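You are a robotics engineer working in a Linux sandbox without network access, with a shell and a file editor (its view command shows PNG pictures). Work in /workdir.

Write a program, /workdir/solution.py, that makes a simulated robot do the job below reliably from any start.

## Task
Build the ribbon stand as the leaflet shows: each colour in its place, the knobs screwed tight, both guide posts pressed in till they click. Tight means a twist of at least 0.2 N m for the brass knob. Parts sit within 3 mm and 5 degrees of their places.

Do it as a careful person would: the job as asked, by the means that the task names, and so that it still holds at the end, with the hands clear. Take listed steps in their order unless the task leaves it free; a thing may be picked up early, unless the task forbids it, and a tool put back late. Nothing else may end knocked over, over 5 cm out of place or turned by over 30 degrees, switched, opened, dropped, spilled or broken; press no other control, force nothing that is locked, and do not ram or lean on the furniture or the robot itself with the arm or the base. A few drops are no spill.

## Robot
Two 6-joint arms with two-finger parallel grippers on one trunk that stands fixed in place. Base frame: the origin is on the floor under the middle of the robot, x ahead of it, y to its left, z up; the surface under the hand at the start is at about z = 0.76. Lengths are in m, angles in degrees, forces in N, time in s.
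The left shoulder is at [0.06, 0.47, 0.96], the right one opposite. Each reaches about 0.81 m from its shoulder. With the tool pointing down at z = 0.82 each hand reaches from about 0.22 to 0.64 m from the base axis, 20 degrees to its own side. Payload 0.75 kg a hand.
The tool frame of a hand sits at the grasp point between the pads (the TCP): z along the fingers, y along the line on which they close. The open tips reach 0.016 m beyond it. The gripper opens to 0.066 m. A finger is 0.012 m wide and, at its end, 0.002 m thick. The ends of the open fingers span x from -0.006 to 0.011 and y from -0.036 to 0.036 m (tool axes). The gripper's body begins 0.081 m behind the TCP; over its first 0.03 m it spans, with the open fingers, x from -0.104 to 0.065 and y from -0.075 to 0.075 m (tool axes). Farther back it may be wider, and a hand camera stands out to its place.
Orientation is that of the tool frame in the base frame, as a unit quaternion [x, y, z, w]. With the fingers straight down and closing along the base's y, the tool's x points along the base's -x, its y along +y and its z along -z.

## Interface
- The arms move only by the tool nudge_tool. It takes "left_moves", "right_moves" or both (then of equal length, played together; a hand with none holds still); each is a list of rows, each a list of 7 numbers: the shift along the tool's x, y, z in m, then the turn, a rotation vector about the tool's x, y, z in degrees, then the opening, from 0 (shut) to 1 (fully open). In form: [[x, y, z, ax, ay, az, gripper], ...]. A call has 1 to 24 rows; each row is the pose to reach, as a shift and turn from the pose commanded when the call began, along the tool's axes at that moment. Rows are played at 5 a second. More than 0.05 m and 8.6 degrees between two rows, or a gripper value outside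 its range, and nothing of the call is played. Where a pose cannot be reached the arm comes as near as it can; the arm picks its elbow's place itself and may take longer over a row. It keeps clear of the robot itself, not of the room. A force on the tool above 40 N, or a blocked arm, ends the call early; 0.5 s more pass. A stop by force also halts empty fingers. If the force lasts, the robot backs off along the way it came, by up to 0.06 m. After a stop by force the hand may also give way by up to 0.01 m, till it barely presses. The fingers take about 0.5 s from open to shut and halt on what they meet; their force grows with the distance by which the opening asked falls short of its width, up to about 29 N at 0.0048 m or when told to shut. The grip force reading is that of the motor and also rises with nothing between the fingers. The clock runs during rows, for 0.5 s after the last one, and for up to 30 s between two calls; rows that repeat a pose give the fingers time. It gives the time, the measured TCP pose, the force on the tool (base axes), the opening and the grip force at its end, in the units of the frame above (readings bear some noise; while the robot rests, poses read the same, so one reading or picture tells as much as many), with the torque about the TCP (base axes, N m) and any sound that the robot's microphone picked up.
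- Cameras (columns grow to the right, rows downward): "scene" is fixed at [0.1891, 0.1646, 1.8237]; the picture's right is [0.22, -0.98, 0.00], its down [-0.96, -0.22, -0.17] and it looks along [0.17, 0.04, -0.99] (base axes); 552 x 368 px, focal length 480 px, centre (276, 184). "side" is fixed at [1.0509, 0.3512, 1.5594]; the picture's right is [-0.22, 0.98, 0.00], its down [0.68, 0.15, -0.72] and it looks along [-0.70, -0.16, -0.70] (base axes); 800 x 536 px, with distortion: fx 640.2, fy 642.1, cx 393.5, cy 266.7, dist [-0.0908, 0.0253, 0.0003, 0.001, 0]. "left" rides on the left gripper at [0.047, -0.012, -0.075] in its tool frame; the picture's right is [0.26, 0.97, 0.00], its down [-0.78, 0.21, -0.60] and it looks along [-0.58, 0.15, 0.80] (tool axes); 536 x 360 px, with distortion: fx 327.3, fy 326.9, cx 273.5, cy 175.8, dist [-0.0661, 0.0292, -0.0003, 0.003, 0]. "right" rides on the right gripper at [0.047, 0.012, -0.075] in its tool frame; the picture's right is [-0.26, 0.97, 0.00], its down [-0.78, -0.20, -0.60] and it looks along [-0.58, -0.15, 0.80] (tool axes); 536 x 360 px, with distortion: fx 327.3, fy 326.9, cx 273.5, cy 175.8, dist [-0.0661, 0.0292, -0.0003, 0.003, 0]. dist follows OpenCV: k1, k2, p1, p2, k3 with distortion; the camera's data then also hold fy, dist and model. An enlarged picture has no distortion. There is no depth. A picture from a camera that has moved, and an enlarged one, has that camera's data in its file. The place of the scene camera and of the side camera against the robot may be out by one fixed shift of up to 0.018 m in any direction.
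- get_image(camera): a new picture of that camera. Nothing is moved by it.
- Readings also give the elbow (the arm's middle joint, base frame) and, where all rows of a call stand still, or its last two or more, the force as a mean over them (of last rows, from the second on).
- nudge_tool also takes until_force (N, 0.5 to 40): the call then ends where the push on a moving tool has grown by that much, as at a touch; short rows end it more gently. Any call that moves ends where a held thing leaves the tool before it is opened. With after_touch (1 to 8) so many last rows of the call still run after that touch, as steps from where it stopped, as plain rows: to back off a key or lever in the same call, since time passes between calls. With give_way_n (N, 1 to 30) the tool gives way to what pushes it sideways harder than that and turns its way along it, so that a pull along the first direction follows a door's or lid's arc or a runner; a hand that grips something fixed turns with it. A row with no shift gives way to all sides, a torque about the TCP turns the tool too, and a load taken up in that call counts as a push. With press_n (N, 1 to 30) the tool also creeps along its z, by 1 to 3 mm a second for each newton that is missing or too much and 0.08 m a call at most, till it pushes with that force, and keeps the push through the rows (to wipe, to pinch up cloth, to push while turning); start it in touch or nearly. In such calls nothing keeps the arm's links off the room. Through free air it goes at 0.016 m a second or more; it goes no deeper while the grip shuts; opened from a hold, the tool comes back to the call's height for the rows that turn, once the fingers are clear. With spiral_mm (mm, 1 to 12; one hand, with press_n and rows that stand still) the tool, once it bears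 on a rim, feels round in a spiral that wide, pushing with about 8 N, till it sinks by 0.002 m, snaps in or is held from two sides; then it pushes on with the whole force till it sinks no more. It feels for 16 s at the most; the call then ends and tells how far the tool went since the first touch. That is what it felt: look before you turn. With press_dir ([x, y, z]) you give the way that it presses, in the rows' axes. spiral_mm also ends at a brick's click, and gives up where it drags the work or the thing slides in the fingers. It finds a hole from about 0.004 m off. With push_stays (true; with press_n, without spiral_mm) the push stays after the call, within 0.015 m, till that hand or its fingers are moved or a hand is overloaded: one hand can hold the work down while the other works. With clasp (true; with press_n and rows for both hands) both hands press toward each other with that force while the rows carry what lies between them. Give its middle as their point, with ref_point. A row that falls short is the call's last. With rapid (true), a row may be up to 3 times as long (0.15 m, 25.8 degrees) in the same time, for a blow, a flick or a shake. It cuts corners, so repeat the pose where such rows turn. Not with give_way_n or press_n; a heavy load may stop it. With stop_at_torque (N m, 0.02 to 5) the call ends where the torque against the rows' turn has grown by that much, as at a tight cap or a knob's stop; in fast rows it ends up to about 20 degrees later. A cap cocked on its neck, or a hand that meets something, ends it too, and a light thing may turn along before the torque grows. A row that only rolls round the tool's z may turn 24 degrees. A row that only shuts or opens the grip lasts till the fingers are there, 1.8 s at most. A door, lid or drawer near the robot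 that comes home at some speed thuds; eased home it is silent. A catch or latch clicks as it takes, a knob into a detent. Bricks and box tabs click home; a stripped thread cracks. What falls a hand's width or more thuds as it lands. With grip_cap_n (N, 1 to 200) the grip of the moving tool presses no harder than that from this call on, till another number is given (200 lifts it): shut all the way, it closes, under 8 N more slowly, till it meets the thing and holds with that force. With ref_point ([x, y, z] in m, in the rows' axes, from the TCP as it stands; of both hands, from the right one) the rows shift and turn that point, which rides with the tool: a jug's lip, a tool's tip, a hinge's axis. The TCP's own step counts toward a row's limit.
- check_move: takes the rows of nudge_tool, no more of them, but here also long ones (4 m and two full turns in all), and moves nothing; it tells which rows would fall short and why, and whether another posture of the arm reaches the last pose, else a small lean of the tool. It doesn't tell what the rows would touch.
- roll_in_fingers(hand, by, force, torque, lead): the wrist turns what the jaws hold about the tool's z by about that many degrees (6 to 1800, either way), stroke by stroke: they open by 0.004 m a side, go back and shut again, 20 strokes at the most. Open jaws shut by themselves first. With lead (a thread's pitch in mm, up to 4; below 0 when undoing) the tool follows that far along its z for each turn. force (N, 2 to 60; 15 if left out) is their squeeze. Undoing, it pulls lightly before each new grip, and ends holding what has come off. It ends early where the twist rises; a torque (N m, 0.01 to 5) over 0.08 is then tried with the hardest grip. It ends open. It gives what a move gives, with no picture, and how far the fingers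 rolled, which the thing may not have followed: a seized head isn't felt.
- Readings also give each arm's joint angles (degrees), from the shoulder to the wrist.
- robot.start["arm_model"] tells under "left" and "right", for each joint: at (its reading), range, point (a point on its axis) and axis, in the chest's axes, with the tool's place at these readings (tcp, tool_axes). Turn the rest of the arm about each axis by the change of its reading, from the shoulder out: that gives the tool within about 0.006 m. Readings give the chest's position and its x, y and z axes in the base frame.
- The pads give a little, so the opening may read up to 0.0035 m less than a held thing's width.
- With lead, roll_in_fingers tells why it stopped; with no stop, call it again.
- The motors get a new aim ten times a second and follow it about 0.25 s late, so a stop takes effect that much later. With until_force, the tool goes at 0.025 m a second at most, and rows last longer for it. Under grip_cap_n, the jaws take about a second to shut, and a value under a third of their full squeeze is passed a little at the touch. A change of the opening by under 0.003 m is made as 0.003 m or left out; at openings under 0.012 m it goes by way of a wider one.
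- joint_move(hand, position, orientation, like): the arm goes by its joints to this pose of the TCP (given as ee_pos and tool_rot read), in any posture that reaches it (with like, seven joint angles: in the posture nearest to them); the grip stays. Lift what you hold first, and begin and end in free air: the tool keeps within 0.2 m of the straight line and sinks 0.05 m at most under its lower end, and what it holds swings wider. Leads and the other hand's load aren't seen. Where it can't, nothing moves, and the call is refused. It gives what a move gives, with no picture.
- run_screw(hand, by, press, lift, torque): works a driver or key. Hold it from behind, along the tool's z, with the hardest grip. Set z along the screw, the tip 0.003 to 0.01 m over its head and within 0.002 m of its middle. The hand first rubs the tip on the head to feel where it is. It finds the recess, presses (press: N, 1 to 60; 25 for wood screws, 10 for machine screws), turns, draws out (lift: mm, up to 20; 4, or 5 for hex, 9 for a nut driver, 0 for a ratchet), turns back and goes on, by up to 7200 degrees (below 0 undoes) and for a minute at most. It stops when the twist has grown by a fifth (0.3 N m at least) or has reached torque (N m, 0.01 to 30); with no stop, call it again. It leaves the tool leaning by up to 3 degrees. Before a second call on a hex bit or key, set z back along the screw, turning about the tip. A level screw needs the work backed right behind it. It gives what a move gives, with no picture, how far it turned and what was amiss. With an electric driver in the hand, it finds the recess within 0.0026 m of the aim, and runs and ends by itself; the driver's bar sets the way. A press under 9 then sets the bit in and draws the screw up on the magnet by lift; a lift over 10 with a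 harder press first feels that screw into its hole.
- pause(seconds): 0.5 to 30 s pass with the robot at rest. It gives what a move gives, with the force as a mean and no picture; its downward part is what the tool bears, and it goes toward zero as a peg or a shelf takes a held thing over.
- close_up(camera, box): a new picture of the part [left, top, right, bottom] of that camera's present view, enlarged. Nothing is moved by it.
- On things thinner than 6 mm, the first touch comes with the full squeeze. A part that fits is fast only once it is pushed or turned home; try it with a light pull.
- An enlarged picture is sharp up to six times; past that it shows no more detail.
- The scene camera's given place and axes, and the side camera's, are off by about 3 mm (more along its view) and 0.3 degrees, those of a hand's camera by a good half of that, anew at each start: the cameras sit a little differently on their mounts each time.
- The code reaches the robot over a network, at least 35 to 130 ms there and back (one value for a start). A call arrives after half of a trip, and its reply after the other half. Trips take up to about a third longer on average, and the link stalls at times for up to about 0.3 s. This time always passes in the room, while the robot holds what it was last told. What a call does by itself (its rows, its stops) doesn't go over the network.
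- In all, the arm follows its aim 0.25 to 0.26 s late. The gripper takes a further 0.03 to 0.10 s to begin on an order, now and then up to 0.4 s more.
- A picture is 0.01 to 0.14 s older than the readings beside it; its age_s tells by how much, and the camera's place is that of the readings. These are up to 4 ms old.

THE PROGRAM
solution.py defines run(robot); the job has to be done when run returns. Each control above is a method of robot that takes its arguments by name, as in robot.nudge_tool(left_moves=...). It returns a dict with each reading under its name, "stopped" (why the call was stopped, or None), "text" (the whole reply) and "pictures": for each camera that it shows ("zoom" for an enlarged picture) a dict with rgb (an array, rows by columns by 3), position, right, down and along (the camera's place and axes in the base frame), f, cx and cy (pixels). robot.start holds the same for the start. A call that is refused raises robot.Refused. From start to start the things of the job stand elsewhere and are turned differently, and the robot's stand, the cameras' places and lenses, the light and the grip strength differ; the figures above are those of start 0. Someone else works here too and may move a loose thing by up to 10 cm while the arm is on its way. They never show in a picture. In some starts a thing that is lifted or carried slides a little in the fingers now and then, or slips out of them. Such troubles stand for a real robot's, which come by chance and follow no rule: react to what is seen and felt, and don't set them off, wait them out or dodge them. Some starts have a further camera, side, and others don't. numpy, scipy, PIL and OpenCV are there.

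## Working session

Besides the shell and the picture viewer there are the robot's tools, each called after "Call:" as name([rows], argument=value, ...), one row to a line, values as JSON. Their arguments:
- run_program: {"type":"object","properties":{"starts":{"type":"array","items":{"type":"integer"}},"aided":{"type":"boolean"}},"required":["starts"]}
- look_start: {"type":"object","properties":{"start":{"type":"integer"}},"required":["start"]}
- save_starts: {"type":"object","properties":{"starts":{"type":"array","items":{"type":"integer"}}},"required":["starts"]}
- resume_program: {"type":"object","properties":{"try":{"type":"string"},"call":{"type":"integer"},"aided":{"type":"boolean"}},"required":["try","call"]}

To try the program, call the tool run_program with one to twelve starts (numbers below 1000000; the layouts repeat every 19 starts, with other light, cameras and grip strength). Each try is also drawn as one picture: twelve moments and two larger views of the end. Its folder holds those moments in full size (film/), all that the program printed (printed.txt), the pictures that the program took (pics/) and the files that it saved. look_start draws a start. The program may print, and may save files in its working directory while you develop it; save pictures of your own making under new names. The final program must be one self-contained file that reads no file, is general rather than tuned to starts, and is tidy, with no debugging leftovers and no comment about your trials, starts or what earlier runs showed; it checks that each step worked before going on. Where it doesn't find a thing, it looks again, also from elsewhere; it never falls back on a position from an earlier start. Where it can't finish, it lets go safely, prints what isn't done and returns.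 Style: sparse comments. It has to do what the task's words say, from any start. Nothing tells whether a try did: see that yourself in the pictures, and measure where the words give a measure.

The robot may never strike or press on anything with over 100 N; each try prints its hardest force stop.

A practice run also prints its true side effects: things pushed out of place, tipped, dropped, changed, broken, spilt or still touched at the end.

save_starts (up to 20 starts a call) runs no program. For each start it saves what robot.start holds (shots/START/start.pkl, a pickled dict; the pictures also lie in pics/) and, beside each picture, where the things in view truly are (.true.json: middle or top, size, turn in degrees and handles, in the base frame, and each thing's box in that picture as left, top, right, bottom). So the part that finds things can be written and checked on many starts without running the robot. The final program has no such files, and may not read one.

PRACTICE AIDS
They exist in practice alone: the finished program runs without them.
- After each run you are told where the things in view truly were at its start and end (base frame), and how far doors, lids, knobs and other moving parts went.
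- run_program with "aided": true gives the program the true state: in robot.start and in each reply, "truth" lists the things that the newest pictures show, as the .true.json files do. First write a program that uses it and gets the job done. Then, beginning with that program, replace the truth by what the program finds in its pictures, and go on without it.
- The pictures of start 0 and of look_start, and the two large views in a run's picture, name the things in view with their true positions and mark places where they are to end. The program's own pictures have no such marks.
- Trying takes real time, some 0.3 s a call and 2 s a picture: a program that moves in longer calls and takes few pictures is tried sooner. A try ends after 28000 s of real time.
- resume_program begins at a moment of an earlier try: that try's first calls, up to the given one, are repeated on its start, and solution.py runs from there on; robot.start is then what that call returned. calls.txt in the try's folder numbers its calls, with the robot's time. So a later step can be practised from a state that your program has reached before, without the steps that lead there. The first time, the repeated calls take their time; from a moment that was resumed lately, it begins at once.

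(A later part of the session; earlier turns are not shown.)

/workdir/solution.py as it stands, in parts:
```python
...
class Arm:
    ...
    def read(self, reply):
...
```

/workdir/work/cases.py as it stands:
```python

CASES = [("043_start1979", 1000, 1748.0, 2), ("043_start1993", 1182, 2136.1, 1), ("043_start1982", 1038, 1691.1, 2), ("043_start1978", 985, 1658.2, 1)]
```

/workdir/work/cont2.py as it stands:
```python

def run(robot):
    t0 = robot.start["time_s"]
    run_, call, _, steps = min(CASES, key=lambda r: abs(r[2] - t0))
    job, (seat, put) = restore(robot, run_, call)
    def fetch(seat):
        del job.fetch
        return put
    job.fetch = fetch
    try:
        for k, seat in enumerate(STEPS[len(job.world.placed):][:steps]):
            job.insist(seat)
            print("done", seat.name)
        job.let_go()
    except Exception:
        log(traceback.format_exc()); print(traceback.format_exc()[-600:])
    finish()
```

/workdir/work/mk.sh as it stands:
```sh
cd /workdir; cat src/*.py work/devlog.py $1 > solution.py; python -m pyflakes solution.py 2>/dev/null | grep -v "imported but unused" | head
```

Call:
resume_program(try="043_start1982", call=1038)

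```text
start 1982: the program ran to its end; ended at 1691 s after 0 calls; force stops 0; side effects: rs guide is still touched; picture: runs/045_start1982/film.png
truly, at the start (base frame, m): ribbon stand base middle [0.474, 0.204, 0.808], turned -85.0 degrees; spacer ring middle [0.342, 0.697, 0.765], turned -18.0 degrees; wide red reel middle [0.308, 0.562, 0.782], turned -102.0 degrees; narrow white reel middle [0.297, -0.113, 0.776], turned 80.0 degrees; spacer ring middle [0.37, 0.488, 0.773], turned -41.0 degrees; wide yellow reel middle [0.293, 0.399, 0.782], turned -169.0 degrees; narrow purple reel middle [0.408, 0.005, 0.776], turned 175.0 degrees; spacer ring middle [0.446, 0.375, 0.77], turned 59.0 degrees; wide green reel middle [0.45, 0.719, 0.774], turned 1.0 degrees; narrow blue reel middle [0.52, -0.013, 0.775], turned -134.0 degrees; top bar middle [0.444, 0.525, 0.781], turned -90.0 degrees; brass knob middle [0.408, -0.138, 0.778], turned 87.0 degrees; brass knob middle [0.463, -0.179, 0.77], turned -60.0 degrees; brass knob middle [0.349, -0.021, 0.778], turned 83.0 degrees; guide post middle [0.398, -0.062, 0.776], turned 71.0 degrees; guide post middle [0.424, -0.093, 0.776], turned 80.0 degrees
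truly, at the end (base frame, m): ribbon stand base middle [0.47, 0.208, 0.808], turned -84.0 degrees; spacer ring middle [0.488, 0.21, 0.787], turned -110.0 degrees; wide red reel middle [0.48, 0.292, 0.807], turned 170.0 degrees; narrow white reel middle [0.48, 0.292, 0.83], turned 52.0 degrees; spacer ring middle [0.48, 0.292, 0.787], turned -83.0 degrees; wide yellow reel middle [0.488, 0.209, 0.807], turned 72.0 degrees; narrow purple reel middle [0.488, 0.209, 0.83], turned 116.0 degrees; spacer ring middle [0.497, 0.129, 0.787], turned 7.0 degrees; wide green reel middle [0.497, 0.129, 0.807], turned -89.0 degrees; narrow blue reel middle [0.497, 0.129, 0.83], turned 127.0 degrees; top bar middle [0.487, 0.211, 0.845], turned 96.0 degrees; brass knob middle [0.488, 0.21, 0.86], turned 45.0 degrees; brass knob middle [0.497, 0.128, 0.86], turned -165.0 degrees; brass knob middle [0.48, 0.292, 0.86], turned 121.0 degrees; guide post middle [0.339, -0.05, 0.92], turned -63.0 degrees; guide post middle [0.422, -0.093, 0.776], turned 169.0 degrees
Traceback (most recent call last):
  File "solution.py", line 2213, in run
    job.insist(seat)
    ~~~~~~~~~~^^^^^^
  File "solution.py", line 2086, in insist
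    return self.step(seat, attempt > 0)
           ~~~~~~~~~^^^^^^^^^^^^^^^^^^^
  File "solution.py", line 1997, in step
    snapshot(self, "step", seat, again)  #dev
    ~~~~~~~~^^^^^^^^^^^^^^^^^^^^^^^^^^^
  File "solution.py", line 2189, in snapshot
    b = io.BytesIO(); P(b).dump((job, extra))
                      ~~~~~~~~~^^^^^^^^^^^^^^
AttributeError: Can't get local object 'run.<locals>.fetch'
```

```bash
cd /workdir; sed -i 's/^def run(robot):/def snapshot(*a): pass\ndef run(robot):/' work/cont2.py; sh work/mk.sh "work/cases.py work/cont2.py"
```

```text
(no output)
```

Call:
resume_program(try="043_start1982", call=1038)

```text
start 1982: the program ran to its end; ended at 1953 s after 173 calls; force stops 0; side effects: none; picture: runs/046_start1982/film.png
truly, at the start (base frame, m): ribbon stand base middle [0.474, 0.204, 0.808], turned -85.0 degrees; spacer ring middle [0.342, 0.697, 0.765], turned -18.0 degrees; wide red reel middle [0.308, 0.562, 0.782], turned -102.0 degrees; narrow white reel middle [0.297, -0.113, 0.776], turned 80.0 degrees; spacer ring middle [0.37, 0.488, 0.773], turned -41.0 degrees; wide yellow reel middle [0.293, 0.399, 0.782], turned -169.0 degrees; narrow purple reel middle [0.408, 0.005, 0.776], turned 175.0 degrees; spacer ring middle [0.446, 0.375, 0.77], turned 59.0 degrees; wide green reel middle [0.45, 0.719, 0.774], turned 1.0 degrees; narrow blue reel middle [0.52, -0.013, 0.775], turned -134.0 degrees; top bar middle [0.444, 0.525, 0.781], turned -90.0 degrees; brass knob middle [0.408, -0.138, 0.778], turned 87.0 degrees; brass knob middle [0.463, -0.179, 0.77], turned -60.0 degrees; brass knob middle [0.349, -0.021, 0.778], turned 83.0 degrees; guide post middle [0.398, -0.062, 0.776], turned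 71.0 degrees; guide post middle [0.424, -0.093, 0.776], turned 80.0 degrees
truly, at the end (base frame, m): ribbon stand base middle [0.47, 0.208, 0.808], turned -84.0 degrees; wide red reel middle [0.48, 0.292, 0.807], turned 170.0 degrees; narrow white reel middle [0.48, 0.292, 0.83], turned 52.0 degrees; wide yellow reel middle [0.488, 0.209, 0.807], turned 72.0 degrees; narrow purple reel middle [0.488, 0.209, 0.83], turned 116.0 degrees; wide green reel middle [0.497, 0.129, 0.807], turned -89.0 degrees; narrow blue reel middle [0.497, 0.129, 0.83], turned 127.0 degrees; top bar middle [0.487, 0.211, 0.845], turned 96.0 degrees; brass knob middle [0.488, 0.21, 0.86], turned 45.0 degrees; brass knob middle [0.497, 0.128, 0.86], turned -165.0 degrees; brass knob middle [0.48, 0.292, 0.86], turned 121.0 degrees; guide post middle [0.426, 0.245, 0.8], turned 33.0 degrees; guide post middle [0.435, 0.163, 0.8], turned 6.0 degrees
truly, parts that move: far lid corner tab turns from 90 (shut) to 0 (open) degrees: 0 at the start, 0 to 0 on the way, 0 at the end; near lid corner tab turns from 90 (shut) to 0 (open) degrees: 0 at the start, 0 to 0 on the way, 0 at the end; near front hook tab turns from 90 (shut) to 0 (open) degrees: 36 at the start, -0 to 36 on the way, -0 at the end
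done guide post
Trying again, as no guide post is found
done guide post
```

Call:
resume_program(try="043_start1979", call=1000)

```text
start 1979: the program ran to its end; ended at 1923 s after 127 calls; force stops 0; side effects: none; picture: runs/047_start1979/film.png
truly, at the start (base frame, m): ribbon stand base middle [0.397, 0.167, 0.808], turned 153.0 degrees; spacer ring middle [0.352, 0.656, 0.765], turned -57.0 degrees; wide red reel middle [0.305, 0.442, 0.782], turned 11.0 degrees; narrow white reel middle [0.483, -0.091, 0.776], turned -80.0 degrees; spacer ring middle [0.396, 0.443, 0.773], turned -67.0 degrees; wide yellow reel middle [0.289, 0.336, 0.782], turned 102.0 degrees; narrow purple reel middle [0.287, -0.057, 0.776], turned 100.0 degrees; spacer ring middle [0.379, 0.326, 0.771], turned 68.0 degrees; wide green reel middle [0.362, 0.556, 0.782], turned -99.0 degrees; narrow blue reel middle [0.393, -0.064, 0.776], turned -78.0 degrees; top bar middle [0.444, 0.475, 0.781], turned -90.0 degrees; brass knob middle [0.479, -0.018, 0.778], turned -51.0 degrees; brass knob middle [0.418, -0.221, 0.778], turned 54.0 degrees; brass knob middle [0.334, -0.214, 0.778], turned -149.0 degrees; guide post middle [0.362, -0.122, 0.776], turned -172.0 degrees; guide post middle [0.47, -0.153, 0.776], turned -140.0 degrees
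truly, at the end (base frame, m): ribbon stand base middle [0.393, 0.17, 0.808], turned 154.0 degrees; wide red reel middle [0.459, 0.118, 0.807], turned -33.0 degrees; narrow white reel middle [0.459, 0.118, 0.83], turned -19.0 degrees; wide yellow reel middle [0.385, 0.154, 0.807], turned 118.0 degrees; narrow purple reel middle [0.384, 0.155, 0.83], turned -123.0 degrees; wide green reel middle [0.31, 0.19, 0.807], turned -171.0 degrees; narrow blue reel middle [0.311, 0.19, 0.83], turned -45.0 degrees; top bar middle [0.385, 0.155, 0.845], turned -26.0 degrees; brass knob middle [0.459, 0.118, 0.86], turned -33.0 degrees; brass knob middle [0.311, 0.19, 0.86], turned 149.0 degrees; brass knob middle [0.385, 0.154, 0.86], turned 45.0 degrees; guide post middle [0.447, 0.188, 0.8], turned -49.0 degrees; guide post middle [0.373, 0.224, 0.8], turned -46.0 degrees
truly, parts that move: far lid corner tab turns from 90 (shut) to 0 (open) degrees: 0 at the start, 0 to 0 on the way, 0 at the end; near front hook tab turns from 90 (shut) to 0 (open) degrees: -0 at the start, -0 to 36 on the way, -0 at the end; near lid corner tab turns from 90 (shut) to 0 (open) degrees: 0 at the start, 0 to 0 on the way, 0 at the end
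done guide post
done guide post
```

```bash
cd /workdir; for r in 046_start1982 047_start1979; do echo == $r; grep -v "examined\|peg\|found" runs/$r/log.txt | cut -c1-150 | grep "held\|entered\|sunk\|TROUBLE\|STEP\|slid\|gripped"; done
```

```text
== 046_start1982
STEP guide post False
    slid 0.5804614478757081 0.6805336574634513
  #0 held guide post 0.68 [-2.6  0.4  3.5] [ 0.8 -1.6  0. ] G [-1.   1.9 65.8] [ 0.03 -0.02 -1.  ] w 14.4
    sunk 2 above 5.6 beyond 0.80 [-8.1  5.   9.5]
  entered -4.9 [-0.52 -0.56  6.13]
  #2 held guide post 0.66 [-0.  -0.   0.8] [0.2 0.8 0. ] G [-0.6  1.7 66.6] [ 0.01 -0.01 -1.  ] w 14.4
    sunk 3 above 0.8 beyond 0.62 [ 4.  -1.7  8.8]
  entered -9.7 [-1.95 -1.31  1.3 ]
    sunk 2 above 3.1 beyond 0.91 [-4.2  2.5  9.9]
STEP guide post False
STEP guide post True
    sunk 1 above 0.0 beyond 0.05 [-4.8 -5.8  3.5]
  gripped 0.0105 32.8 [-0.12  0.04 -0.56]
  #27 held guide post 0.53 [-0.8 -0.5 -0.1] [ 0.  -0.1 -0.7] G [26.3 -0.8 10. ] [-1.    0.01 -0.  ] w 10.5
    slid 0.7367817650391993 0.8109647766498292
  #28 held guide post 0.81 [ 1.2 -0.3 -1.5] [0.  2.3 0.6] G [27.5 -0.8  7.4] [-1.    0.    0.04] w 10.5
    sunk 1 above 0.9 beyond 0.08 [-0.3  2.7  3. ]
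  gripped 0.0144 [-0.43 -0.44 -0.95]
  #31 held guide post 0.58 [-1.2 -0.   0. ] [-0.3 -0.6 -0. ] G [ 2.2  1.4 62.9] [ 0.01 -0.02 -1.  ] w 14.4
    slid 0.5234219345848651 0.5962593789863352
  #32 held guide post 0.60 [-1.6  0.5  4.5] [-0.1  1.1  0. ] G [ 1.2  1.9 67.4] [-0.01 -0.02 -1.  ] w 14.4
    sunk 2 above -0.6 beyond 0.22 [-6.5  6.7  3.1]
  entered -11.1 [-4.05 -1.33 -0.16]
    sunk 2 above 3.5 beyond 0.72 [-6.9  6.3  9.4]
== 047_start1979
STEP guide post False
  #0 held guide post 0.70 [-0.1  0.   0.5] [-0.   0.2  0. ] G [ 8.3  0.8 63.2] [-0.1  -0.03 -0.99] w 14.5
    sunk 1 above 13.4 beyond 1.53 [-7.2  5.6 15.8]
  entered 2.9 [-1.95 -0.12 13.87]
  #2 held guide post 0.73 [0.4 0.2 0. ] [-0.1  1.3  0. ] G [ 9.3  1.  63.1] [-0.12 -0.04 -0.99] w 14.5
    sunk 3 above 1.0 beyond 0.86 [-3.4  0.9  5.8]
  entered -9.5 [ 1.98 -0.49  1.45]
    sunk 1 above 5.5 beyond 0.66 [-3.7  2.1  8.2]
STEP guide post False
    sunk 3 above 2.2 beyond 0.69 [-0.6 -0.1  9.9]
  gripped 0.0134 27.1 [-1.63 -0.33 -2.09]
  #10 held guide post 0.81 [ 0.7 -0.1 -0.2] [ 0.  -0.2  1.1] G [-18.6  -0.5  11.4] [1.   0.02 0.  ] w 13.4
  #11 held guide post 0.81 [-0.  -0.  -0.1] [-0.  -0.1  0.1] G [-18.7  -0.6  11.3] [1.   0.02 0.  ] w 13.4
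    sunk 1 above -1.8 beyond -0.21 [-1.8  4.3  1.4]
  gripped 0.0145 [0.79 0.73 2.08]
  #14 held guide post 0.69 [ 1.1 -0.   1.4] [-0.1  1.2  0. ] G [ 3.3 -0.7 61.4] [-0.01 -0.   -1.  ] w 14.5
  #15 held guide post 0.66 [ 0.3  0.1 -0.7] [ 0.4 -0.4 -0. ] G [ 3.4 -0.8 60.7] [-0.  0. -1.] w 14.5
    sunk 2 above 2.3 beyond 0.77 [-2.6  3.   8.7]
  entered -8.2 [ 1.41 -0.11  2.78]
    sunk 2 above 4.6 beyond 0.99 [-5.6  4.1 13.6]
```

```bash
cd /workdir; sh work/mk.sh; rm -rf work/src_048; cp -r src work/src_048; python -c "import ast;ast.parse(open('solution.py').read())"
```

```text
(no output)
```

Call:
run_program(starts=[1999,2003,2007,2008,2010,2011,2013,1995,1996,1997,1998,2012])

```text
start 1999: the program ran to its end; ended at 1971 s after 1133 calls; force stops 0; side effects: none; picture: runs/048_start1999/film.png
truly, at the start (base frame, m): ribbon stand base middle [0.404, 0.23, 0.808], turned -33.0 degrees; spacer ring middle [0.335, 0.616, 0.773], turned -126.0 degrees; wide red reel middle [0.305, 0.706, 0.774], turned -28.0 degrees; narrow white reel middle [0.48, -0.006, 0.776], turned -90.0 degrees; spacer ring middle [0.358, 0.542, 0.773], turned -73.0 degrees; wide yellow reel middle [0.304, 0.461, 0.782], turned 31.0 degrees; narrow purple reel middle [0.296, 0.021, 0.776], turned 158.0 degrees; spacer ring middle [0.379, 0.485, 0.773], turned -85.0 degrees; wide green reel middle [0.391, 0.725, 0.774], turned 92.0 degrees; narrow blue reel middle [0.4, -0.006, 0.776], turned -90.0 degrees; top bar middle [0.444, 0.525, 0.781], turned -90.0 degrees; brass knob middle [0.29, -0.079, 0.778], turned -66.0 degrees; brass knob middle [0.407, -0.118, 0.778], turned -113.0 degrees; brass knob middle [0.484, -0.139, 0.778], turned -13.0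 degrees; guide post middle [0.392, -0.163, 0.775], turned -21.0 degrees; guide post middle [0.27, -0.145, 0.771], turned -106.0 degrees
truly, at the end (base frame, m): ribbon stand base middle [0.4, 0.233, 0.808], turned -32.0 degrees; spacer ring middle [0.41, 0.248, 0.787], turned -126.0 degrees; wide red reel middle [0.34, 0.292, 0.807], turned -81.0 degrees; narrow white reel middle [0.34, 0.293, 0.83], turned -59.0 degrees; spacer ring middle [0.34, 0.292, 0.787], turned -162.0 degrees; wide yellow reel middle [0.41, 0.249, 0.807], turned 62.0 degrees; narrow purple reel middle [0.41, 0.248, 0.83], turned -105.0 degrees; spacer ring middle [0.478, 0.204, 0.787], turned -175.0 degrees; wide green reel middle [0.479, 0.205, 0.807], turned 46.0 degrees; narrow blue reel middle [0.478, 0.204, 0.83], turned -44.0 degrees; top bar middle [0.409, 0.248, 0.845], turned 148.0 degrees; brass knob middle [0.34, 0.292, 0.86], turned -38.0 degrees; brass knob middle [0.41, 0.248, 0.86], turned 37.0 degrees; brass knob middle [0.479, 0.205, 0.86], turned 78.0 degrees; guide post middle [0.414, 0.177, 0.8], turned -71.0 degrees; guide post middle [0.344, 0.221, 0.8], turned 89.0 degrees
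Trying again, as the knob is not where it was seen
The ribbon stand is built.

start 2003: the program ran to its end; ended at 1857 s after 1161 calls; force stops 0; side effects: none; picture: runs/048_start2003/film.png
truly, at the start (base frame, m): ribbon stand base middle [0.412, 0.252, 0.808], turned 170.0 degrees; spacer ring middle [0.406, 0.608, 0.773], turned -150.0 degrees; wide red reel middle [0.432, 0.757, 0.774], turned -133.0 degrees; narrow white reel middle [0.497, 0.074, 0.776], turned -147.0 degrees; spacer ring middle [0.36, 0.552, 0.773], turned -32.0 degrees; wide yellow reel middle [0.32, 0.445, 0.782], turned 153.0 degrees; narrow purple reel middle [0.29, 0.075, 0.776], turned -101.0 degrees; spacer ring middle [0.401, 0.447, 0.773], turned -147.0 degrees; wide green reel middle [0.329, 0.683, 0.782], turned 66.0 degrees; narrow blue reel middle [0.377, -0.023, 0.776], turned -105.0 degrees; top bar middle [0.465, 0.546, 0.781], turned -96.0 degrees; brass knob middle [0.286, -0.129, 0.77], turned 85.0 degrees; brass knob middle [0.363, -0.087, 0.778], turned 20.0 degrees; brass knob middle [0.446, -0.003, 0.778], turned 108.0 degrees; guide post middle [0.258, -0.031, 0.773], turned -158.0 degrees; guide post middle [0.316, -0.047, 0.776], turned 49.0 degrees
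truly, at the end (base frame, m): ribbon stand base middle [0.407, 0.252, 0.808], turned 170.0 degrees; spacer ring middle [0.323, 0.248, 0.787], turned 143.0 degrees; wide red reel middle [0.486, 0.22, 0.807], turned 138.0 degrees; narrow white reel middle [0.486, 0.22, 0.83], turned -132.0 degrees; spacer ring middle [0.486, 0.22, 0.787], turned -80.0 degrees; wide yellow reel middle [0.404, 0.234, 0.807], turned 139.0 degrees; narrow purple reel middle [0.404, 0.233, 0.83], turned 19.0 degrees; spacer ring middle [0.404, 0.234, 0.787], turned 166.0 degrees; wide green reel middle [0.323, 0.247, 0.807], turned -34.0 degrees; narrow blue reel middle [0.323, 0.248, 0.83], turned -178.0 degrees; top bar middle [0.403, 0.235, 0.845], turned 170.0 degrees; brass knob middle [0.323, 0.248, 0.86], turned 41.0 degrees; brass knob middle [0.404, 0.234, 0.86], turned -123.0 degrees; brass knob middle [0.485, 0.22, 0.86], turned 134.0 degrees; guide post middle [0.454, 0.284, 0.8], turned 135.0 degrees; guide post middle [0.373, 0.298, 0.8], turned -61.0 degrees
Trying again, as the fingers do not get down round the guide post
The ribbon stand is built.

start 2007: the program ran to its end; ended at 2013 s after 1195 calls; force stops 0; side effects: none; picture: runs/048_start2007/film.png
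truly, at the start (base frame, m): ribbon stand base middle [0.392, 0.195, 0.808], turned -57.0 degrees; spacer ring middle [0.37, 0.515, 0.773], turned -121.0 degrees; wide red reel middle [0.342, 0.72, 0.774], turned 171.0 degrees; narrow white reel middle [0.52, -0.01, 0.775], turned 124.0 degrees; spacer ring middle [0.467, 0.663, 0.771], turned -22.0 degrees; wide yellow reel middle [0.32, 0.387, 0.782], turned 162.0 degrees; narrow purple reel middle [0.32, -0.006, 0.776], turned -90.0 degrees; spacer ring middle [0.461, 0.379, 0.771], turned -24.0 degrees; wide green reel middle [0.3, 0.582, 0.782], turned 177.0 degrees; narrow blue reel middle [0.4, -0.006, 0.776], turned -90.0 degrees; top bar middle [0.443, 0.519, 0.781], turned -91.0 degrees; brass knob middle [0.459, -0.184, 0.77], turned -112.0 degrees; brass knob middle [0.296, -0.14, 0.778], turned -49.0 degrees; brass knob middle [0.48, -0.084, 0.778], turned -90.0 degrees; guide post middle [0.423, -0.056, 0.776], turned -12.0 degrees; guide post middle [0.395, -0.134, 0.776], turned 29.0 degrees
truly, at the end (base frame, m): ribbon stand base middle [0.394, 0.193, 0.808], turned -57.0 degrees; spacer ring middle [0.364, 0.272, 0.787], turned 118.0 degrees; wide red reel middle [0.364, 0.272, 0.807], turned 17.0 degrees; narrow white reel middle [0.365, 0.272, 0.83], turned 105.0 degrees; spacer ring middle [0.453, 0.134, 0.787], turned -149.0 degrees; wide yellow reel middle [0.408, 0.202, 0.807], turned 72.0 degrees; narrow purple reel middle [0.409, 0.202, 0.83], turned -77.0 degrees; spacer ring middle [0.409, 0.202, 0.787], turned -39.0 degrees; wide green reel middle [0.453, 0.134, 0.807], turned 43.0 degrees; narrow blue reel middle [0.453, 0.134, 0.83], turned -89.0 degrees; top bar middle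 [0.409, 0.202, 0.845], turned 123.0 degrees; brass knob middle [0.454, 0.134, 0.86], turned -170.0 degrees; brass knob middle [0.365, 0.271, 0.86], turned -83.0 degrees; brass knob middle [0.409, 0.202, 0.86], turned 147.0 degrees; guide post middle [0.338, 0.205, 0.8], turned 45.0 degrees; guide post middle [0.383, 0.137, 0.8], turned 49.0 degrees
Trying again, as the spacer ring is not where it was seen
The ribbon stand is built.

start 2008: the program ran to its end; ended at 2229 s after 1357 calls; force stops 0; side effects: none; picture: runs/048_start2008/film.png
truly, at the start (base frame, m): ribbon stand base middle [0.472, 0.291, 0.808], turned 25.0 degrees; spacer ring middle [0.507, 0.806, 0.765], turned 127.0 degrees; wide red reel middle [0.342, 0.627, 0.782], turned 0.0 degrees; narrow white reel middle [0.559, 0.125, 0.776], turned -175.0 degrees; spacer ring middle [0.425, 0.713, 0.773], turned 33.0 degrees; wide yellow reel middle [0.363, 0.487, 0.782], turned 7.0 degrees; narrow purple reel middle [0.372, 0.105, 0.776], turned -93.0 degrees; spacer ring middle [0.486, 0.478, 0.771], turned 14.0 degrees; wide green reel middle [0.338, 0.758, 0.782], turned 37.0 degrees; narrow blue reel middle [0.452, 0.101, 0.776], turned -93.0 degrees; top bar middle [0.494, 0.625, 0.781], turned -90.0 degrees; brass knob middle [0.395, 0.038, 0.778], turned 172.0 degrees; brass knob middle [0.525, -0.053, 0.778], turned -18.0 degrees; brass knob middle [0.515, -0.004, 0.778], turned 96.0 degrees; guide post middle [0.46, -0.005, 0.776], turned -168.0 degrees; guide post middle [0.515, 0.071, 0.776], turned -136.0 degrees
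truly, at the end (base frame, m): ribbon stand base middle [0.455, 0.296, 0.808], turned 18.0 degrees; spacer ring middle [0.527, 0.338, 0.787], turned 164.0 degrees; wide red reel middle [0.372, 0.288, 0.807], turned -39.0 degrees; narrow white reel middle [0.372, 0.288, 0.83], turned -94.0 degrees; spacer ring middle [0.449, 0.313, 0.787], turned 91.0 degrees; wide yellow reel middle [0.448, 0.313, 0.807], turned -14.0 degrees; narrow purple reel middle [0.449, 0.312, 0.83], turned -10.0 degrees; spacer ring middle [0.372, 0.288, 0.787], turned -39.0 degrees; wide green reel middle [0.527, 0.338, 0.807], turned -31.0 degrees; narrow blue reel middle [0.527, 0.338, 0.83], turned -58.0 degrees; top bar middle [0.448, 0.314, 0.845], turned -162.0 degrees; brass knob middle [0.371, 0.288, 0.86], turned -128.0 degrees; brass knob middle [0.527, 0.339, 0.86], turned -122.0 degrees; brass knob middle [0.449, 0.313, 0.86], turned -50.0 degrees; guide post middle [0.506, 0.271, 0.8], turned -164.0 degrees; guide post middle [0.428, 0.245, 0.8], turned -40.0 degrees
Trying again, as the left arm fell short: stopped in row 1 (left hand): the held thing left the tool; the commanded pose is now the measured one
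Trying again, as the fingers do not get down round the guide post
Trying again, as the fingers do not get down round the guide post
Trying again, as the fingers do not get down round the guide post
The ribbon stand is built.

start 2010: the program ran to its end; ended at 2009 s after 1177 calls; force stops 0; side effects: none; picture: runs/048_start2010/film.png
truly, at the start (base frame, m): ribbon stand base middle [0.453, 0.306, 0.808], turned -154.0 degrees; spacer ring middle [0.446, 0.742, 0.772], turned 32.0 degrees; wide red reel middle [0.436, 0.671, 0.782], turned -95.0 degrees; narrow white reel middle [0.572, 0.104, 0.775], turned 124.0 degrees; spacer ring middle [0.423, 0.82, 0.765], turned -115.0 degrees; wide yellow reel middle [0.375, 0.506, 0.782], turned -90.0 degrees; narrow purple reel middle [0.363, 0.137, 0.775], turned -22.0 degrees; spacer ring middle [0.45, 0.478, 0.773], turned -44.0 degrees; wide green reel middle [0.349, 0.678, 0.782], turned -159.0 degrees; narrow blue reel middle [0.467, 0.089, 0.776], turned 44.0 degrees; top bar middle [0.505, 0.596, 0.781], turned -90.0 degrees; brass knob middle [0.346, 0.0, 0.778], turned 121.0 degrees; brass knob middle [0.414, 0.003, 0.778], turned 121.0 degrees; brass knob middle [0.331, -0.078, 0.77], turned -110.0 degrees; guide post middle [0.396, -0.09, 0.768], turned 74.0 degrees; guide post middle [0.532, -0.04, 0.776], turned -156.0 degrees
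truly, at the end (base frame, m): ribbon stand base middle [0.445, 0.307, 0.808], turned -154.0 degrees; spacer ring middle [0.453, 0.292, 0.787], turned -29.0 degrees; wide red reel middle [0.526, 0.326, 0.807], turned -133.0 degrees; narrow white reel middle [0.526, 0.325, 0.83], turned -178.0 degrees; spacer ring middle [0.38, 0.256, 0.787], turned -173.0 degrees; wide yellow reel middle [0.453, 0.292, 0.807], turned -14.0 degrees; narrow purple reel middle [0.453, 0.292, 0.83], turned 105.0 degrees; spacer ring middle [0.527, 0.326, 0.787], turned 1.0 degrees; wide green reel middle [0.379, 0.256, 0.807], turned 142.0 degrees; narrow blue reel middle [0.38, 0.256, 0.83], turned 107.0 degrees; top bar middle [0.452, 0.291, 0.845], turned -154.0 degrees; brass knob middle [0.527, 0.326, 0.86], turned -87.0 degrees; brass knob middle [0.379, 0.255, 0.86], turned 49.0 degrees; brass knob middle [0.453, 0.291, 0.86], turned -9.0 degrees; guide post middle [0.465, 0.361, 0.8], turned -116.0 degrees; guide post middle [0.391, 0.325, 0.8], turned 22.0 degrees
Trying again, as the knob is not on its stud
The ribbon stand is built.

start 2011: the program ran to its end; ended at 1843 s after 1135 calls; force stops 0; side effects: none; picture: runs/048_start2011/film.png
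truly, at the start (base frame, m): ribbon stand base middle [0.407, 0.338, 0.808], turned -14.0 degrees; spacer ring middle [0.376, 0.789, 0.765], turned 81.0 degrees; wide red reel middle [0.319, 0.618, 0.782], turned -94.0 degrees; narrow white reel middle [0.481, 0.104, 0.776], turned -99.0 degrees; spacer ring middle [0.469, 0.755, 0.771], turned 123.0 degrees; wide yellow reel middle [0.269, 0.528, 0.781], turned -1.0 degrees; narrow purple reel middle [0.302, 0.138, 0.776], turned -57.0 degrees; spacer ring middle [0.386, 0.566, 0.773], turned 57.0 degrees; wide green reel middle [0.302, 0.755, 0.782], turned -162.0 degrees; narrow blue reel middle [0.402, 0.116, 0.776], turned -99.0 degrees; top bar middle [0.449, 0.609, 0.781], turned -94.0 degrees; brass knob middle [0.359, 0.009, 0.778], turned -127.0 degrees; brass knob middle [0.367, 0.056, 0.778], turned 162.0 degrees; brass knob middle [0.436, 0.022, 0.778], turned -24.0 degrees; guide post middle [0.462, -0.025, 0.776], turned 114.0 degrees; guide post middle [0.356, -0.053, 0.771], turned -116.0 degrees
truly, at the end (base frame, m): ribbon stand base middle [0.403, 0.339, 0.808], turned -14.0 degrees; spacer ring middle [0.408, 0.356, 0.787], turned -24.0 degrees; wide red reel middle [0.328, 0.376, 0.807], turned -168.0 degrees; narrow white reel middle [0.328, 0.376, 0.83], turned -55.0 degrees; spacer ring middle [0.488, 0.336, 0.787], turned 17.0 degrees; wide yellow reel middle [0.407, 0.356, 0.807], turned -14.0 degrees; narrow purple reel middle [0.407, 0.356, 0.83], turned -102.0 degrees; spacer ring middle [0.328, 0.377, 0.787], turned 26.0 degrees; wide green reel middle [0.487, 0.336, 0.807], turned 108.0 degrees; narrow blue reel middle [0.487, 0.337, 0.83], turned 21.0 degrees; top bar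 middle [0.407, 0.355, 0.845], turned 166.0 degrees; brass knob middle [0.408, 0.356, 0.86], turned -5.0 degrees; brass knob middle [0.328, 0.376, 0.86], turned -137.0 degrees; brass knob middle [0.487, 0.336, 0.86], turned 71.0 degrees; guide post middle [0.433, 0.29, 0.8], turned -75.0 degrees; guide post middle [0.354, 0.31, 0.8], turned -39.0 degrees
Trying again, as the fingers do not get down round the guide post
The ribbon stand is built.

start 2013: the program ran to its end; ended at 1907 s after 1122 calls; force stops 0; side effects: none; picture: runs/048_start2013/film.png
truly, at the start (base frame, m): ribbon stand base middle [0.418, 0.205, 0.808], turned 162.0 degrees; spacer ring middle [0.345, 0.534, 0.773], turned -116.0 degrees; wide red reel middle [0.313, 0.622, 0.782], turned 45.0 degrees; narrow white reel middle [0.498, 0.033, 0.775], turned -107.0 degrees; spacer ring middle [0.298, 0.707, 0.765], turned -148.0 degrees; wide yellow reel middle [0.344, 0.461, 0.782], turned 2.0 degrees; narrow purple reel middle [0.32, -0.006, 0.776], turned -90.0 degrees; spacer ring middle [0.385, 0.392, 0.773], turned 112.0 degrees; wide green reel middle [0.411, 0.717, 0.774], turned 165.0 degrees; narrow blue reel middle [0.4, -0.006, 0.776], turned -90.0 degrees; top bar middle [0.452, 0.517, 0.781], turned -92.0 degrees; brass knob middle [0.344, -0.094, 0.778], turned 56.0 degrees; brass knob middle [0.302, -0.151, 0.778], turned -133.0 degrees; brass knob middle [0.48, -0.084, 0.778], turned -90.0 degrees; guide post middle [0.475, -0.176, 0.773], turned -147.0 degrees; guide post middle [0.377, -0.192, 0.768], turned 124.0 degrees
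truly, at the end (base frame, m): ribbon stand base middle [0.417, 0.204, 0.808], turned 162.0 degrees; spacer ring middle [0.49, 0.162, 0.787], turned -174.0 degrees; wide red reel middle [0.49, 0.162, 0.807], turned -39.0 degrees; narrow white reel middle [0.49, 0.162, 0.83], turned 176.0 degrees; spacer ring middle [0.334, 0.212, 0.787], turned 96.0 degrees; wide yellow reel middle [0.412, 0.187, 0.807], turned -60.0 degrees; narrow purple reel middle [0.412, 0.187, 0.83], turned -15.0 degrees; spacer ring middle [0.412, 0.187, 0.787], turned 83.0 degrees; wide green reel middle [0.334, 0.212, 0.807], turned -159.0 degrees; narrow blue reel middle [0.333, 0.212, 0.83], turned -45.0 degrees; top bar middle [0.411, 0.187, 0.845], turned 162.0 degrees; brass knob middle [0.49, 0.162, 0.86], turned 96.0 degrees; brass knob middle [0.412, 0.187, 0.86], turned -115.0 degrees; brass knob middle [0.334, 0.212, 0.86], turned 121.0 degrees; guide post middle [0.391, 0.254, 0.8], turned -35.0 degrees; guide post middle [0.469, 0.229, 0.8], turned 64.0 degrees
Trying again, as no guide post is found
The ribbon stand is built.

start 1995: the program ran to its end; ended at 2496 s after 1479 calls; force stops 0; side effects: none; picture: runs/048_start1995/film.png
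truly, at the start (base frame, m): ribbon stand base middle [0.463, 0.147, 0.808], turned -10.0 degrees; spacer ring middle [0.454, 0.573, 0.773], turned -92.0 degrees; wide red reel middle [0.378, 0.485, 0.782], turned -92.0 degrees; narrow white reel middle [0.527, -0.033, 0.776], turned 90.0 degrees; spacer ring middle [0.375, 0.558, 0.773], turned -1.0 degrees; wide yellow reel middle [0.376, 0.395, 0.782], turned -92.0 degrees; narrow purple reel middle [0.348, -0.069, 0.776], turned -81.0 degrees; spacer ring middle [0.438, 0.346, 0.773], turned 91.0 degrees; wide green reel middle [0.37, 0.622, 0.782], turned 78.0 degrees; narrow blue reel middle [0.438, -0.026, 0.776], turned -14.0 degrees; top bar middle [0.508, 0.481, 0.781], turned -92.0 degrees; brass knob middle [0.361, -0.146, 0.778], turned -81.0 degrees; brass knob middle [0.403, -0.123, 0.778], turned 26.0 degrees; brass knob middle [0.493, -0.16, 0.778], turned 132.0 degrees; guide post middle [0.448, -0.124, 0.776], turned 0.0 degrees; guide post middle [0.333, -0.198, 0.774], turned -171.0 degrees
truly, at the end (base frame, m): ribbon stand base middle [0.422, 0.167, 0.808], turned -6.0 degrees; spacer ring middle [0.505, 0.176, 0.787], turned -171.0 degrees; wide red reel middle [0.341, 0.194, 0.807], turned -60.0 degrees; narrow white reel middle [0.341, 0.194, 0.83], turned -165.0 degrees; spacer ring middle [0.341, 0.194, 0.787], turned -81.0 degrees; wide yellow reel middle [0.423, 0.185, 0.807], turned -62.0 degrees; narrow purple reel middle [0.423, 0.185, 0.83], turned -34.0 degrees; spacer ring middle [0.423, 0.184, 0.787], turned 153.0 degrees; wide green reel middle [0.504, 0.176, 0.807], turned -40.0 degrees; narrow blue reel middle [0.504, 0.176, 0.83], turned 18.0 degrees; top bar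 middle [0.423, 0.185, 0.845], turned 174.0 degrees; brass knob middle [0.342, 0.194, 0.86], turned 88.0 degrees; brass knob middle [0.424, 0.184, 0.86], turned -99.0 degrees; brass knob middle [0.505, 0.175, 0.86], turned -163.0 degrees; guide post middle [0.376, 0.131, 0.8], turned -8.0 degrees; guide post middle [0.458, 0.122, 0.8], turned -20.0 degrees
Trying again, as the yellow reel is not where it was seen
Trying again, as the top bar is not where it was seen
Trying again, as the left arm was stopped: stopped in row 9 (left hand): the held thing left the tool; the commanded pose is now the measured one
Trying again, as the guide post is not where it was seen
The ribbon stand is built.

start 1996: the program ran to its end; ended at 2007 s after 1193 calls; force stops 0; side effects: none; picture: runs/048_start1996/film.png
truly, at the start (base frame, m): ribbon stand base middle [0.512, 0.196, 0.808], turned 42.0 degrees; spacer ring middle [0.464, 0.595, 0.773], turned -159.0 degrees; wide red reel middle [0.391, 0.574, 0.782], turned -19.0 degrees; narrow white reel middle [0.553, -0.009, 0.776], turned -30.0 degrees; spacer ring middle [0.535, 0.669, 0.772], turned -13.0 degrees; wide yellow reel middle [0.411, 0.475, 0.782], turned 140.0 degrees; narrow purple reel middle [0.391, 0.013, 0.776], turned 79.0 degrees; spacer ring middle [0.392, 0.383, 0.772], turned 40.0 degrees; wide green reel middle [0.448, 0.721, 0.774], turned 138.0 degrees; narrow blue reel middle [0.588, -0.138, 0.776], turned -73.0 degrees; top bar middle [0.557, 0.524, 0.781], turned -89.0 degrees; brass knob middle [0.494, -0.18, 0.77], turned 20.0 degrees; brass knob middle [0.469, -0.053, 0.778], turned 137.0 degrees; brass knob middle [0.422, -0.168, 0.778], turned -127.0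 degrees; guide post middle [0.397, -0.077, 0.775], turned -147.0 degrees; guide post middle [0.43, -0.115, 0.776], turned -177.0 degrees
truly, at the end (base frame, m): ribbon stand base middle [0.498, 0.219, 0.808], turned 40.0 degrees; spacer ring middle [0.486, 0.232, 0.787], turned 170.0 degrees; wide red reel middle [0.423, 0.179, 0.807], turned 55.0 degrees; narrow white reel middle [0.424, 0.181, 0.83], turned 58.0 degrees; spacer ring middle [0.549, 0.285, 0.787], turned -65.0 degrees; wide yellow reel middle [0.486, 0.232, 0.807], turned -79.0 degrees; narrow purple reel middle [0.486, 0.232, 0.83], turned 151.0 degrees; spacer ring middle [0.424, 0.18, 0.787], turned 179.0 degrees; wide green reel middle [0.55, 0.285, 0.807], turned -132.0 degrees; narrow blue reel middle [0.55, 0.285, 0.83], turned 91.0 degrees; top bar middle [0.485, 0.233, 0.845], turned -140.0 degrees; brass knob middle [0.549, 0.285, 0.86], turned -2.0 degrees; brass knob middle [0.424, 0.18, 0.86], turned -116.0 degrees; brass knob middle [0.487, 0.233, 0.86], turned -29.0 degrees; guide post middle [0.492, 0.162, 0.8], turned 25.0 degrees; guide post middle [0.555, 0.214, 0.8], turned 10.0 degrees
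The ribbon stand is built.

start 1997: the program ran to its end; ended at 1628 s after 1016 calls; force stops 0; side effects: none; picture: runs/048_start1997/film.png
truly, at the start (base frame, m): ribbon stand base middle [0.405, 0.278, 0.808], turned 172.0 degrees; spacer ring middle [0.395, 0.618, 0.773], turned 71.0 degrees; wide red reel middle [0.318, 0.608, 0.782], turned -90.0 degrees; narrow white reel middle [0.507, 0.086, 0.776], turned 35.0 degrees; spacer ring middle [0.39, 0.8, 0.765], turned 166.0 degrees; wide yellow reel middle [0.271, 0.741, 0.781], turned -125.0 degrees; narrow purple reel middle [0.341, -0.076, 0.775], turned -144.0 degrees; spacer ring middle [0.401, 0.476, 0.773], turned 47.0 degrees; wide green reel middle [0.362, 0.687, 0.782], turned -90.0 degrees; narrow blue reel middle [0.4, 0.094, 0.776], turned -90.0 degrees; top bar middle [0.448, 0.608, 0.781], turned -90.0 degrees; brass knob middle [0.286, 0.038, 0.778], turned 148.0 degrees; brass knob middle [0.317, 0.111, 0.778], turned 28.0 degrees; brass knob middle [0.339, 0.058, 0.778], turned -135.0 degrees; guide post middle [0.435, -0.01, 0.776], turned 66.0 degrees; guide post middle [0.473, -0.117, 0.768], turned 97.0 degrees
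truly, at the end (base frame, m): ribbon stand base middle [0.401, 0.279, 0.808], turned 172.0 degrees; spacer ring middle [0.399, 0.262, 0.787], turned 101.0 degrees; wide red reel middle [0.479, 0.249, 0.807], turned 165.0 degrees; narrow white reel middle [0.479, 0.25, 0.83], turned 104.0 degrees; spacer ring middle [0.317, 0.274, 0.787], turned 142.0 degrees; wide yellow reel middle [0.398, 0.261, 0.807], turned -133.0 degrees; narrow purple reel middle [0.398, 0.261, 0.83], turned -82.0 degrees; spacer ring middle [0.48, 0.249, 0.787], turned 54.0 degrees; wide green reel middle [0.317, 0.274, 0.807], turned -104.0 degrees; narrow blue reel middle [0.318, 0.274, 0.83], turned -156.0 degrees; top bar middle [0.399, 0.261, 0.845], turned 172.0 degrees; brass knob middle [0.398, 0.262, 0.86], turned -164.0 degrees; brass knob middle [0.48, 0.249, 0.86], turned 30.0 degrees; brass knob middle [0.317, 0.274, 0.86], turned -32.0 degrees; guide post middle [0.448, 0.313, 0.8], turned -61.0 degrees; guide post middle [0.366, 0.325, 0.8], turned 104.0 degrees
The ribbon stand is built.

start 1998: the program ran to its end; ended at 1801 s after 1098 calls; force stops 0; side effects: none; picture: runs/048_start1998/film.png
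truly, at the start (base frame, m): ribbon stand base middle [0.397, 0.167, 0.808], turned 153.0 degrees; spacer ring middle [0.352, 0.656, 0.765], turned -57.0 degrees; wide red reel middle [0.305, 0.442, 0.782], turned 11.0 degrees; narrow white reel middle [0.483, -0.091, 0.776], turned -80.0 degrees; spacer ring middle [0.396, 0.443, 0.773], turned -67.0 degrees; wide yellow reel middle [0.289, 0.336, 0.782], turned 102.0 degrees; narrow purple reel middle [0.287, -0.057, 0.776], turned 100.0 degrees; spacer ring middle [0.379, 0.326, 0.771], turned 68.0 degrees; wide green reel middle [0.362, 0.556, 0.782], turned -99.0 degrees; narrow blue reel middle [0.393, -0.064, 0.776], turned -78.0 degrees; top bar middle [0.444, 0.475, 0.781], turned -90.0 degrees; brass knob middle [0.479, -0.018, 0.778], turned -51.0 degrees; brass knob middle [0.418, -0.221, 0.778], turned 54.0 degrees; brass knob middle [0.334, -0.214, 0.778], turned -149.0 degrees; guide post middle [0.362, -0.122, 0.776], turned -172.0 degrees; guide post middle [0.47, -0.153, 0.776], turned -140.0 degrees
truly, at the end (base frame, m): ribbon stand base middle [0.398, 0.169, 0.808], turned 154.0 degrees; spacer ring middle [0.39, 0.152, 0.787], turned -162.0 degrees; wide red reel middle [0.462, 0.116, 0.807], turned 12.0 degrees; narrow white reel middle [0.463, 0.116, 0.83], turned 46.0 degrees; spacer ring middle [0.463, 0.115, 0.787], turned -96.0 degrees; wide yellow reel middle [0.389, 0.153, 0.807], turned 104.0 degrees; narrow purple reel middle [0.389, 0.153, 0.83], turned 26.0 degrees; spacer ring middle [0.317, 0.19, 0.787], turned -51.0 degrees; wide green reel middle [0.316, 0.189, 0.807], turned -99.0 degrees; narrow blue reel middle [0.317, 0.189, 0.83], turned -47.0 degrees; top bar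 middle [0.389, 0.153, 0.845], turned 153.0 degrees; brass knob middle [0.463, 0.116, 0.86], turned -16.0 degrees; brass knob middle [0.317, 0.189, 0.86], turned 42.0 degrees; brass knob middle [0.39, 0.153, 0.86], turned 179.0 degrees; guide post middle [0.453, 0.186, 0.8], turned -15.0 degrees; guide post middle [0.379, 0.223, 0.8], turned -46.0 degrees
The ribbon stand is built.

start 2012: the program ran to its end; ended at 2707 s after 1587 calls; force stops 0; side effects: none; picture: runs/048_start2012/film.png
truly, at the start (base frame, m): ribbon stand base middle [0.386, 0.239, 0.808], turned -178.0 degrees; spacer ring middle [0.328, 0.607, 0.773], turned -164.0 degrees; wide red reel middle [0.324, 0.509, 0.782], turned -91.0 degrees; narrow white reel middle [0.515, 0.026, 0.775], turned -67.0 degrees; spacer ring middle [0.421, 0.653, 0.772], turned -128.0 degrees; wide yellow reel middle [0.29, 0.38, 0.782], turned -70.0 degrees; narrow purple reel middle [0.32, -0.006, 0.776], turned -90.0 degrees; spacer ring middle [0.381, 0.383, 0.773], turned -136.0 degrees; wide green reel middle [0.35, 0.713, 0.774], turned -86.0 degrees; narrow blue reel middle [0.4, -0.017, 0.776], turned -118.0 degrees; top bar middle [0.454, 0.508, 0.781], turned -91.0 degrees; brass knob middle [0.313, -0.062, 0.778], turned 83.0 degrees; brass knob middle [0.404, -0.107, 0.778], turned -91.0 degrees; brass knob middle [0.413, -0.178, 0.77], turned 165.0 degrees; guide post middle [0.47, -0.213, 0.768], turned 59.0 degrees; guide post middle [0.338, -0.18, 0.771], turned -53.0 degrees
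truly, at the end (base frame, m): ribbon stand base middle [0.382, 0.244, 0.808], turned -179.0 degrees; spacer ring middle [0.463, 0.228, 0.787], turned 151.0 degrees; wide red reel middle [0.464, 0.228, 0.807], turned -121.0 degrees; narrow white reel middle [0.464, 0.228, 0.83], turned -31.0 degrees; spacer ring middle [0.301, 0.226, 0.787], turned 144.0 degrees; wide yellow reel middle [0.381, 0.227, 0.807], turned -85.0 degrees; narrow purple reel middle [0.381, 0.227, 0.83], turned -1.0 degrees; spacer ring middle [0.381, 0.226, 0.787], turned -122.0 degrees; wide green reel middle [0.301, 0.225, 0.807], turned -77.0 degrees; narrow blue reel middle [0.301, 0.226, 0.83], turned -62.0 degrees; top bar middle [0.381, 0.226, 0.845], turned -179.0 degrees; brass knob middle [0.464, 0.227, 0.86], turned -156.0 degrees; brass knob middle [0.3, 0.225, 0.86], turned 61.0 degrees; brass knob middle [0.382, 0.226, 0.86], turned -127.0 degrees; guide post middle [0.34, 0.284, 0.8], turned 87.0 degrees; guide post middle [0.422, 0.285, 0.8], turned 144.0 degrees
Trying again, as no spacer ring is found
Trying again, as the spacer ring is not where it was seen
Trying again, as the spacer ring is not where it was seen
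Trying again, as the spacer ring is not where it was seen
Trying again, as the knob is not on its stud
Trying again, as no knob is found
The ribbon stand is built.
```

```bash
cd /workdir; for s in 2003 2008 2011; do echo "== $s"; grep -B9 "TROUBLE the fingers" runs/048_start$s/log.txt | grep -v "examined\|peg\|found" | cut -c1-150; done
```

```text
== 2003
  SNAP 1035 step 1671.2 cpu 67
  plan None inf
  handover -90 6.2
  #152 fit guide post 0.63 [ 1.1  1.  -1.4] [-1.9  1.6 -0.9] 
  #153 fit guide post 0.69 [-0.6 -0.3  0.7] [-0.4  0.4  0.8] 
    settled 1 [-0.32 -0.65] above -0.0 askew 0.12
    settled 1 [-0.39 -0.26] above 9.7 askew 0.36
    sunk 1 above 8.6 beyond 0.97 [-4.4 -6.6 13.7]
TROUBLE the fingers do not get down round the guide post
== 2008
  SNAP 1081 step 1806.3 cpu 84
  plan None inf
  handover -90 7.0
  #166 fit guide post 0.64 [-1.2  0.3 -0.1] [-0.2  1.1 -0.2] 
  #167 fit guide post 0.70 [-0.  -0.2  0.9] [ 0.1 -0.4 -0.2] 
    settled 0 [-0.99 -0.19] above -0.0 askew 0.29
    settled 0 [0.14 0.05] above 9.7 askew 0.49
    sunk 3 above 5.1 beyond 1.33 [-0.4 -1.9  9.9]
TROUBLE the fingers do not get down round the guide post
--
  plan None inf
  handover 90 7.0
  #172 fit guide post 0.67 [ 0.2 -0.3 -1. ] [ 0.1 -0.2  0.2] 
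  #173 fit guide post 0.75 [-0.5 -0.1  0.7] [-0.1  0.3  0.2] 
    settled 1 [0.5  1.24] above -1.5 askew 0.16
    settled 2 [ 0.82 -0.65] above 5.4 askew 0.48
    sunk 2 above 5.3 beyond 0.90 [-2.9 -1.9 12.2]
TROUBLE the fingers do not get down round the guide post
--
  #182 fit guide post 0.72 [0.6 0.2 0.3] [-0.   1.3 -0.3] 
  plan None inf
  handover 90 4.8
  #183 fit guide post 0.62 [-0.8  0.3  0.6] [ 0.  -1.7  0.1] 
  #184 fit guide post 0.68 [-0.1  0.3 -0.1] [ 0.  -0.1  0.1] 
    settled 1 [-0.73 -0.63] above 0.8 askew -0.35
    settled 2 [-0.01 -0.36] above 6.6 askew -0.63
    sunk 2 above 6.3 beyond 1.03 [-7.3 -9.2  9.8]
TROUBLE the fingers do not get down round the guide post
== 2011
  plan None inf
  #122 fit base 0.71 [ 1.4 -0.6 -0.6] [0.1 0.1 0.5] 
  handover -90 1.5
  #123 fit guide post 0.55 [0.3 0.6 1.5] [ 1.4  2.1 -0.9] 
  #124 fit guide post 0.62 [-0.1 -0.  -0. ] [-0.7 -0.6  0.1] 
    settled 0 [ 0.22 -0.16] above -0.0 askew 0.02
    settled 1 [-0.16 -0.69] above 5.8 askew 0.60
    sunk 1 above 5.4 beyond 0.58 [-3.1 -4.8  8.1]
TROUBLE the fingers do not get down round the guide post
```

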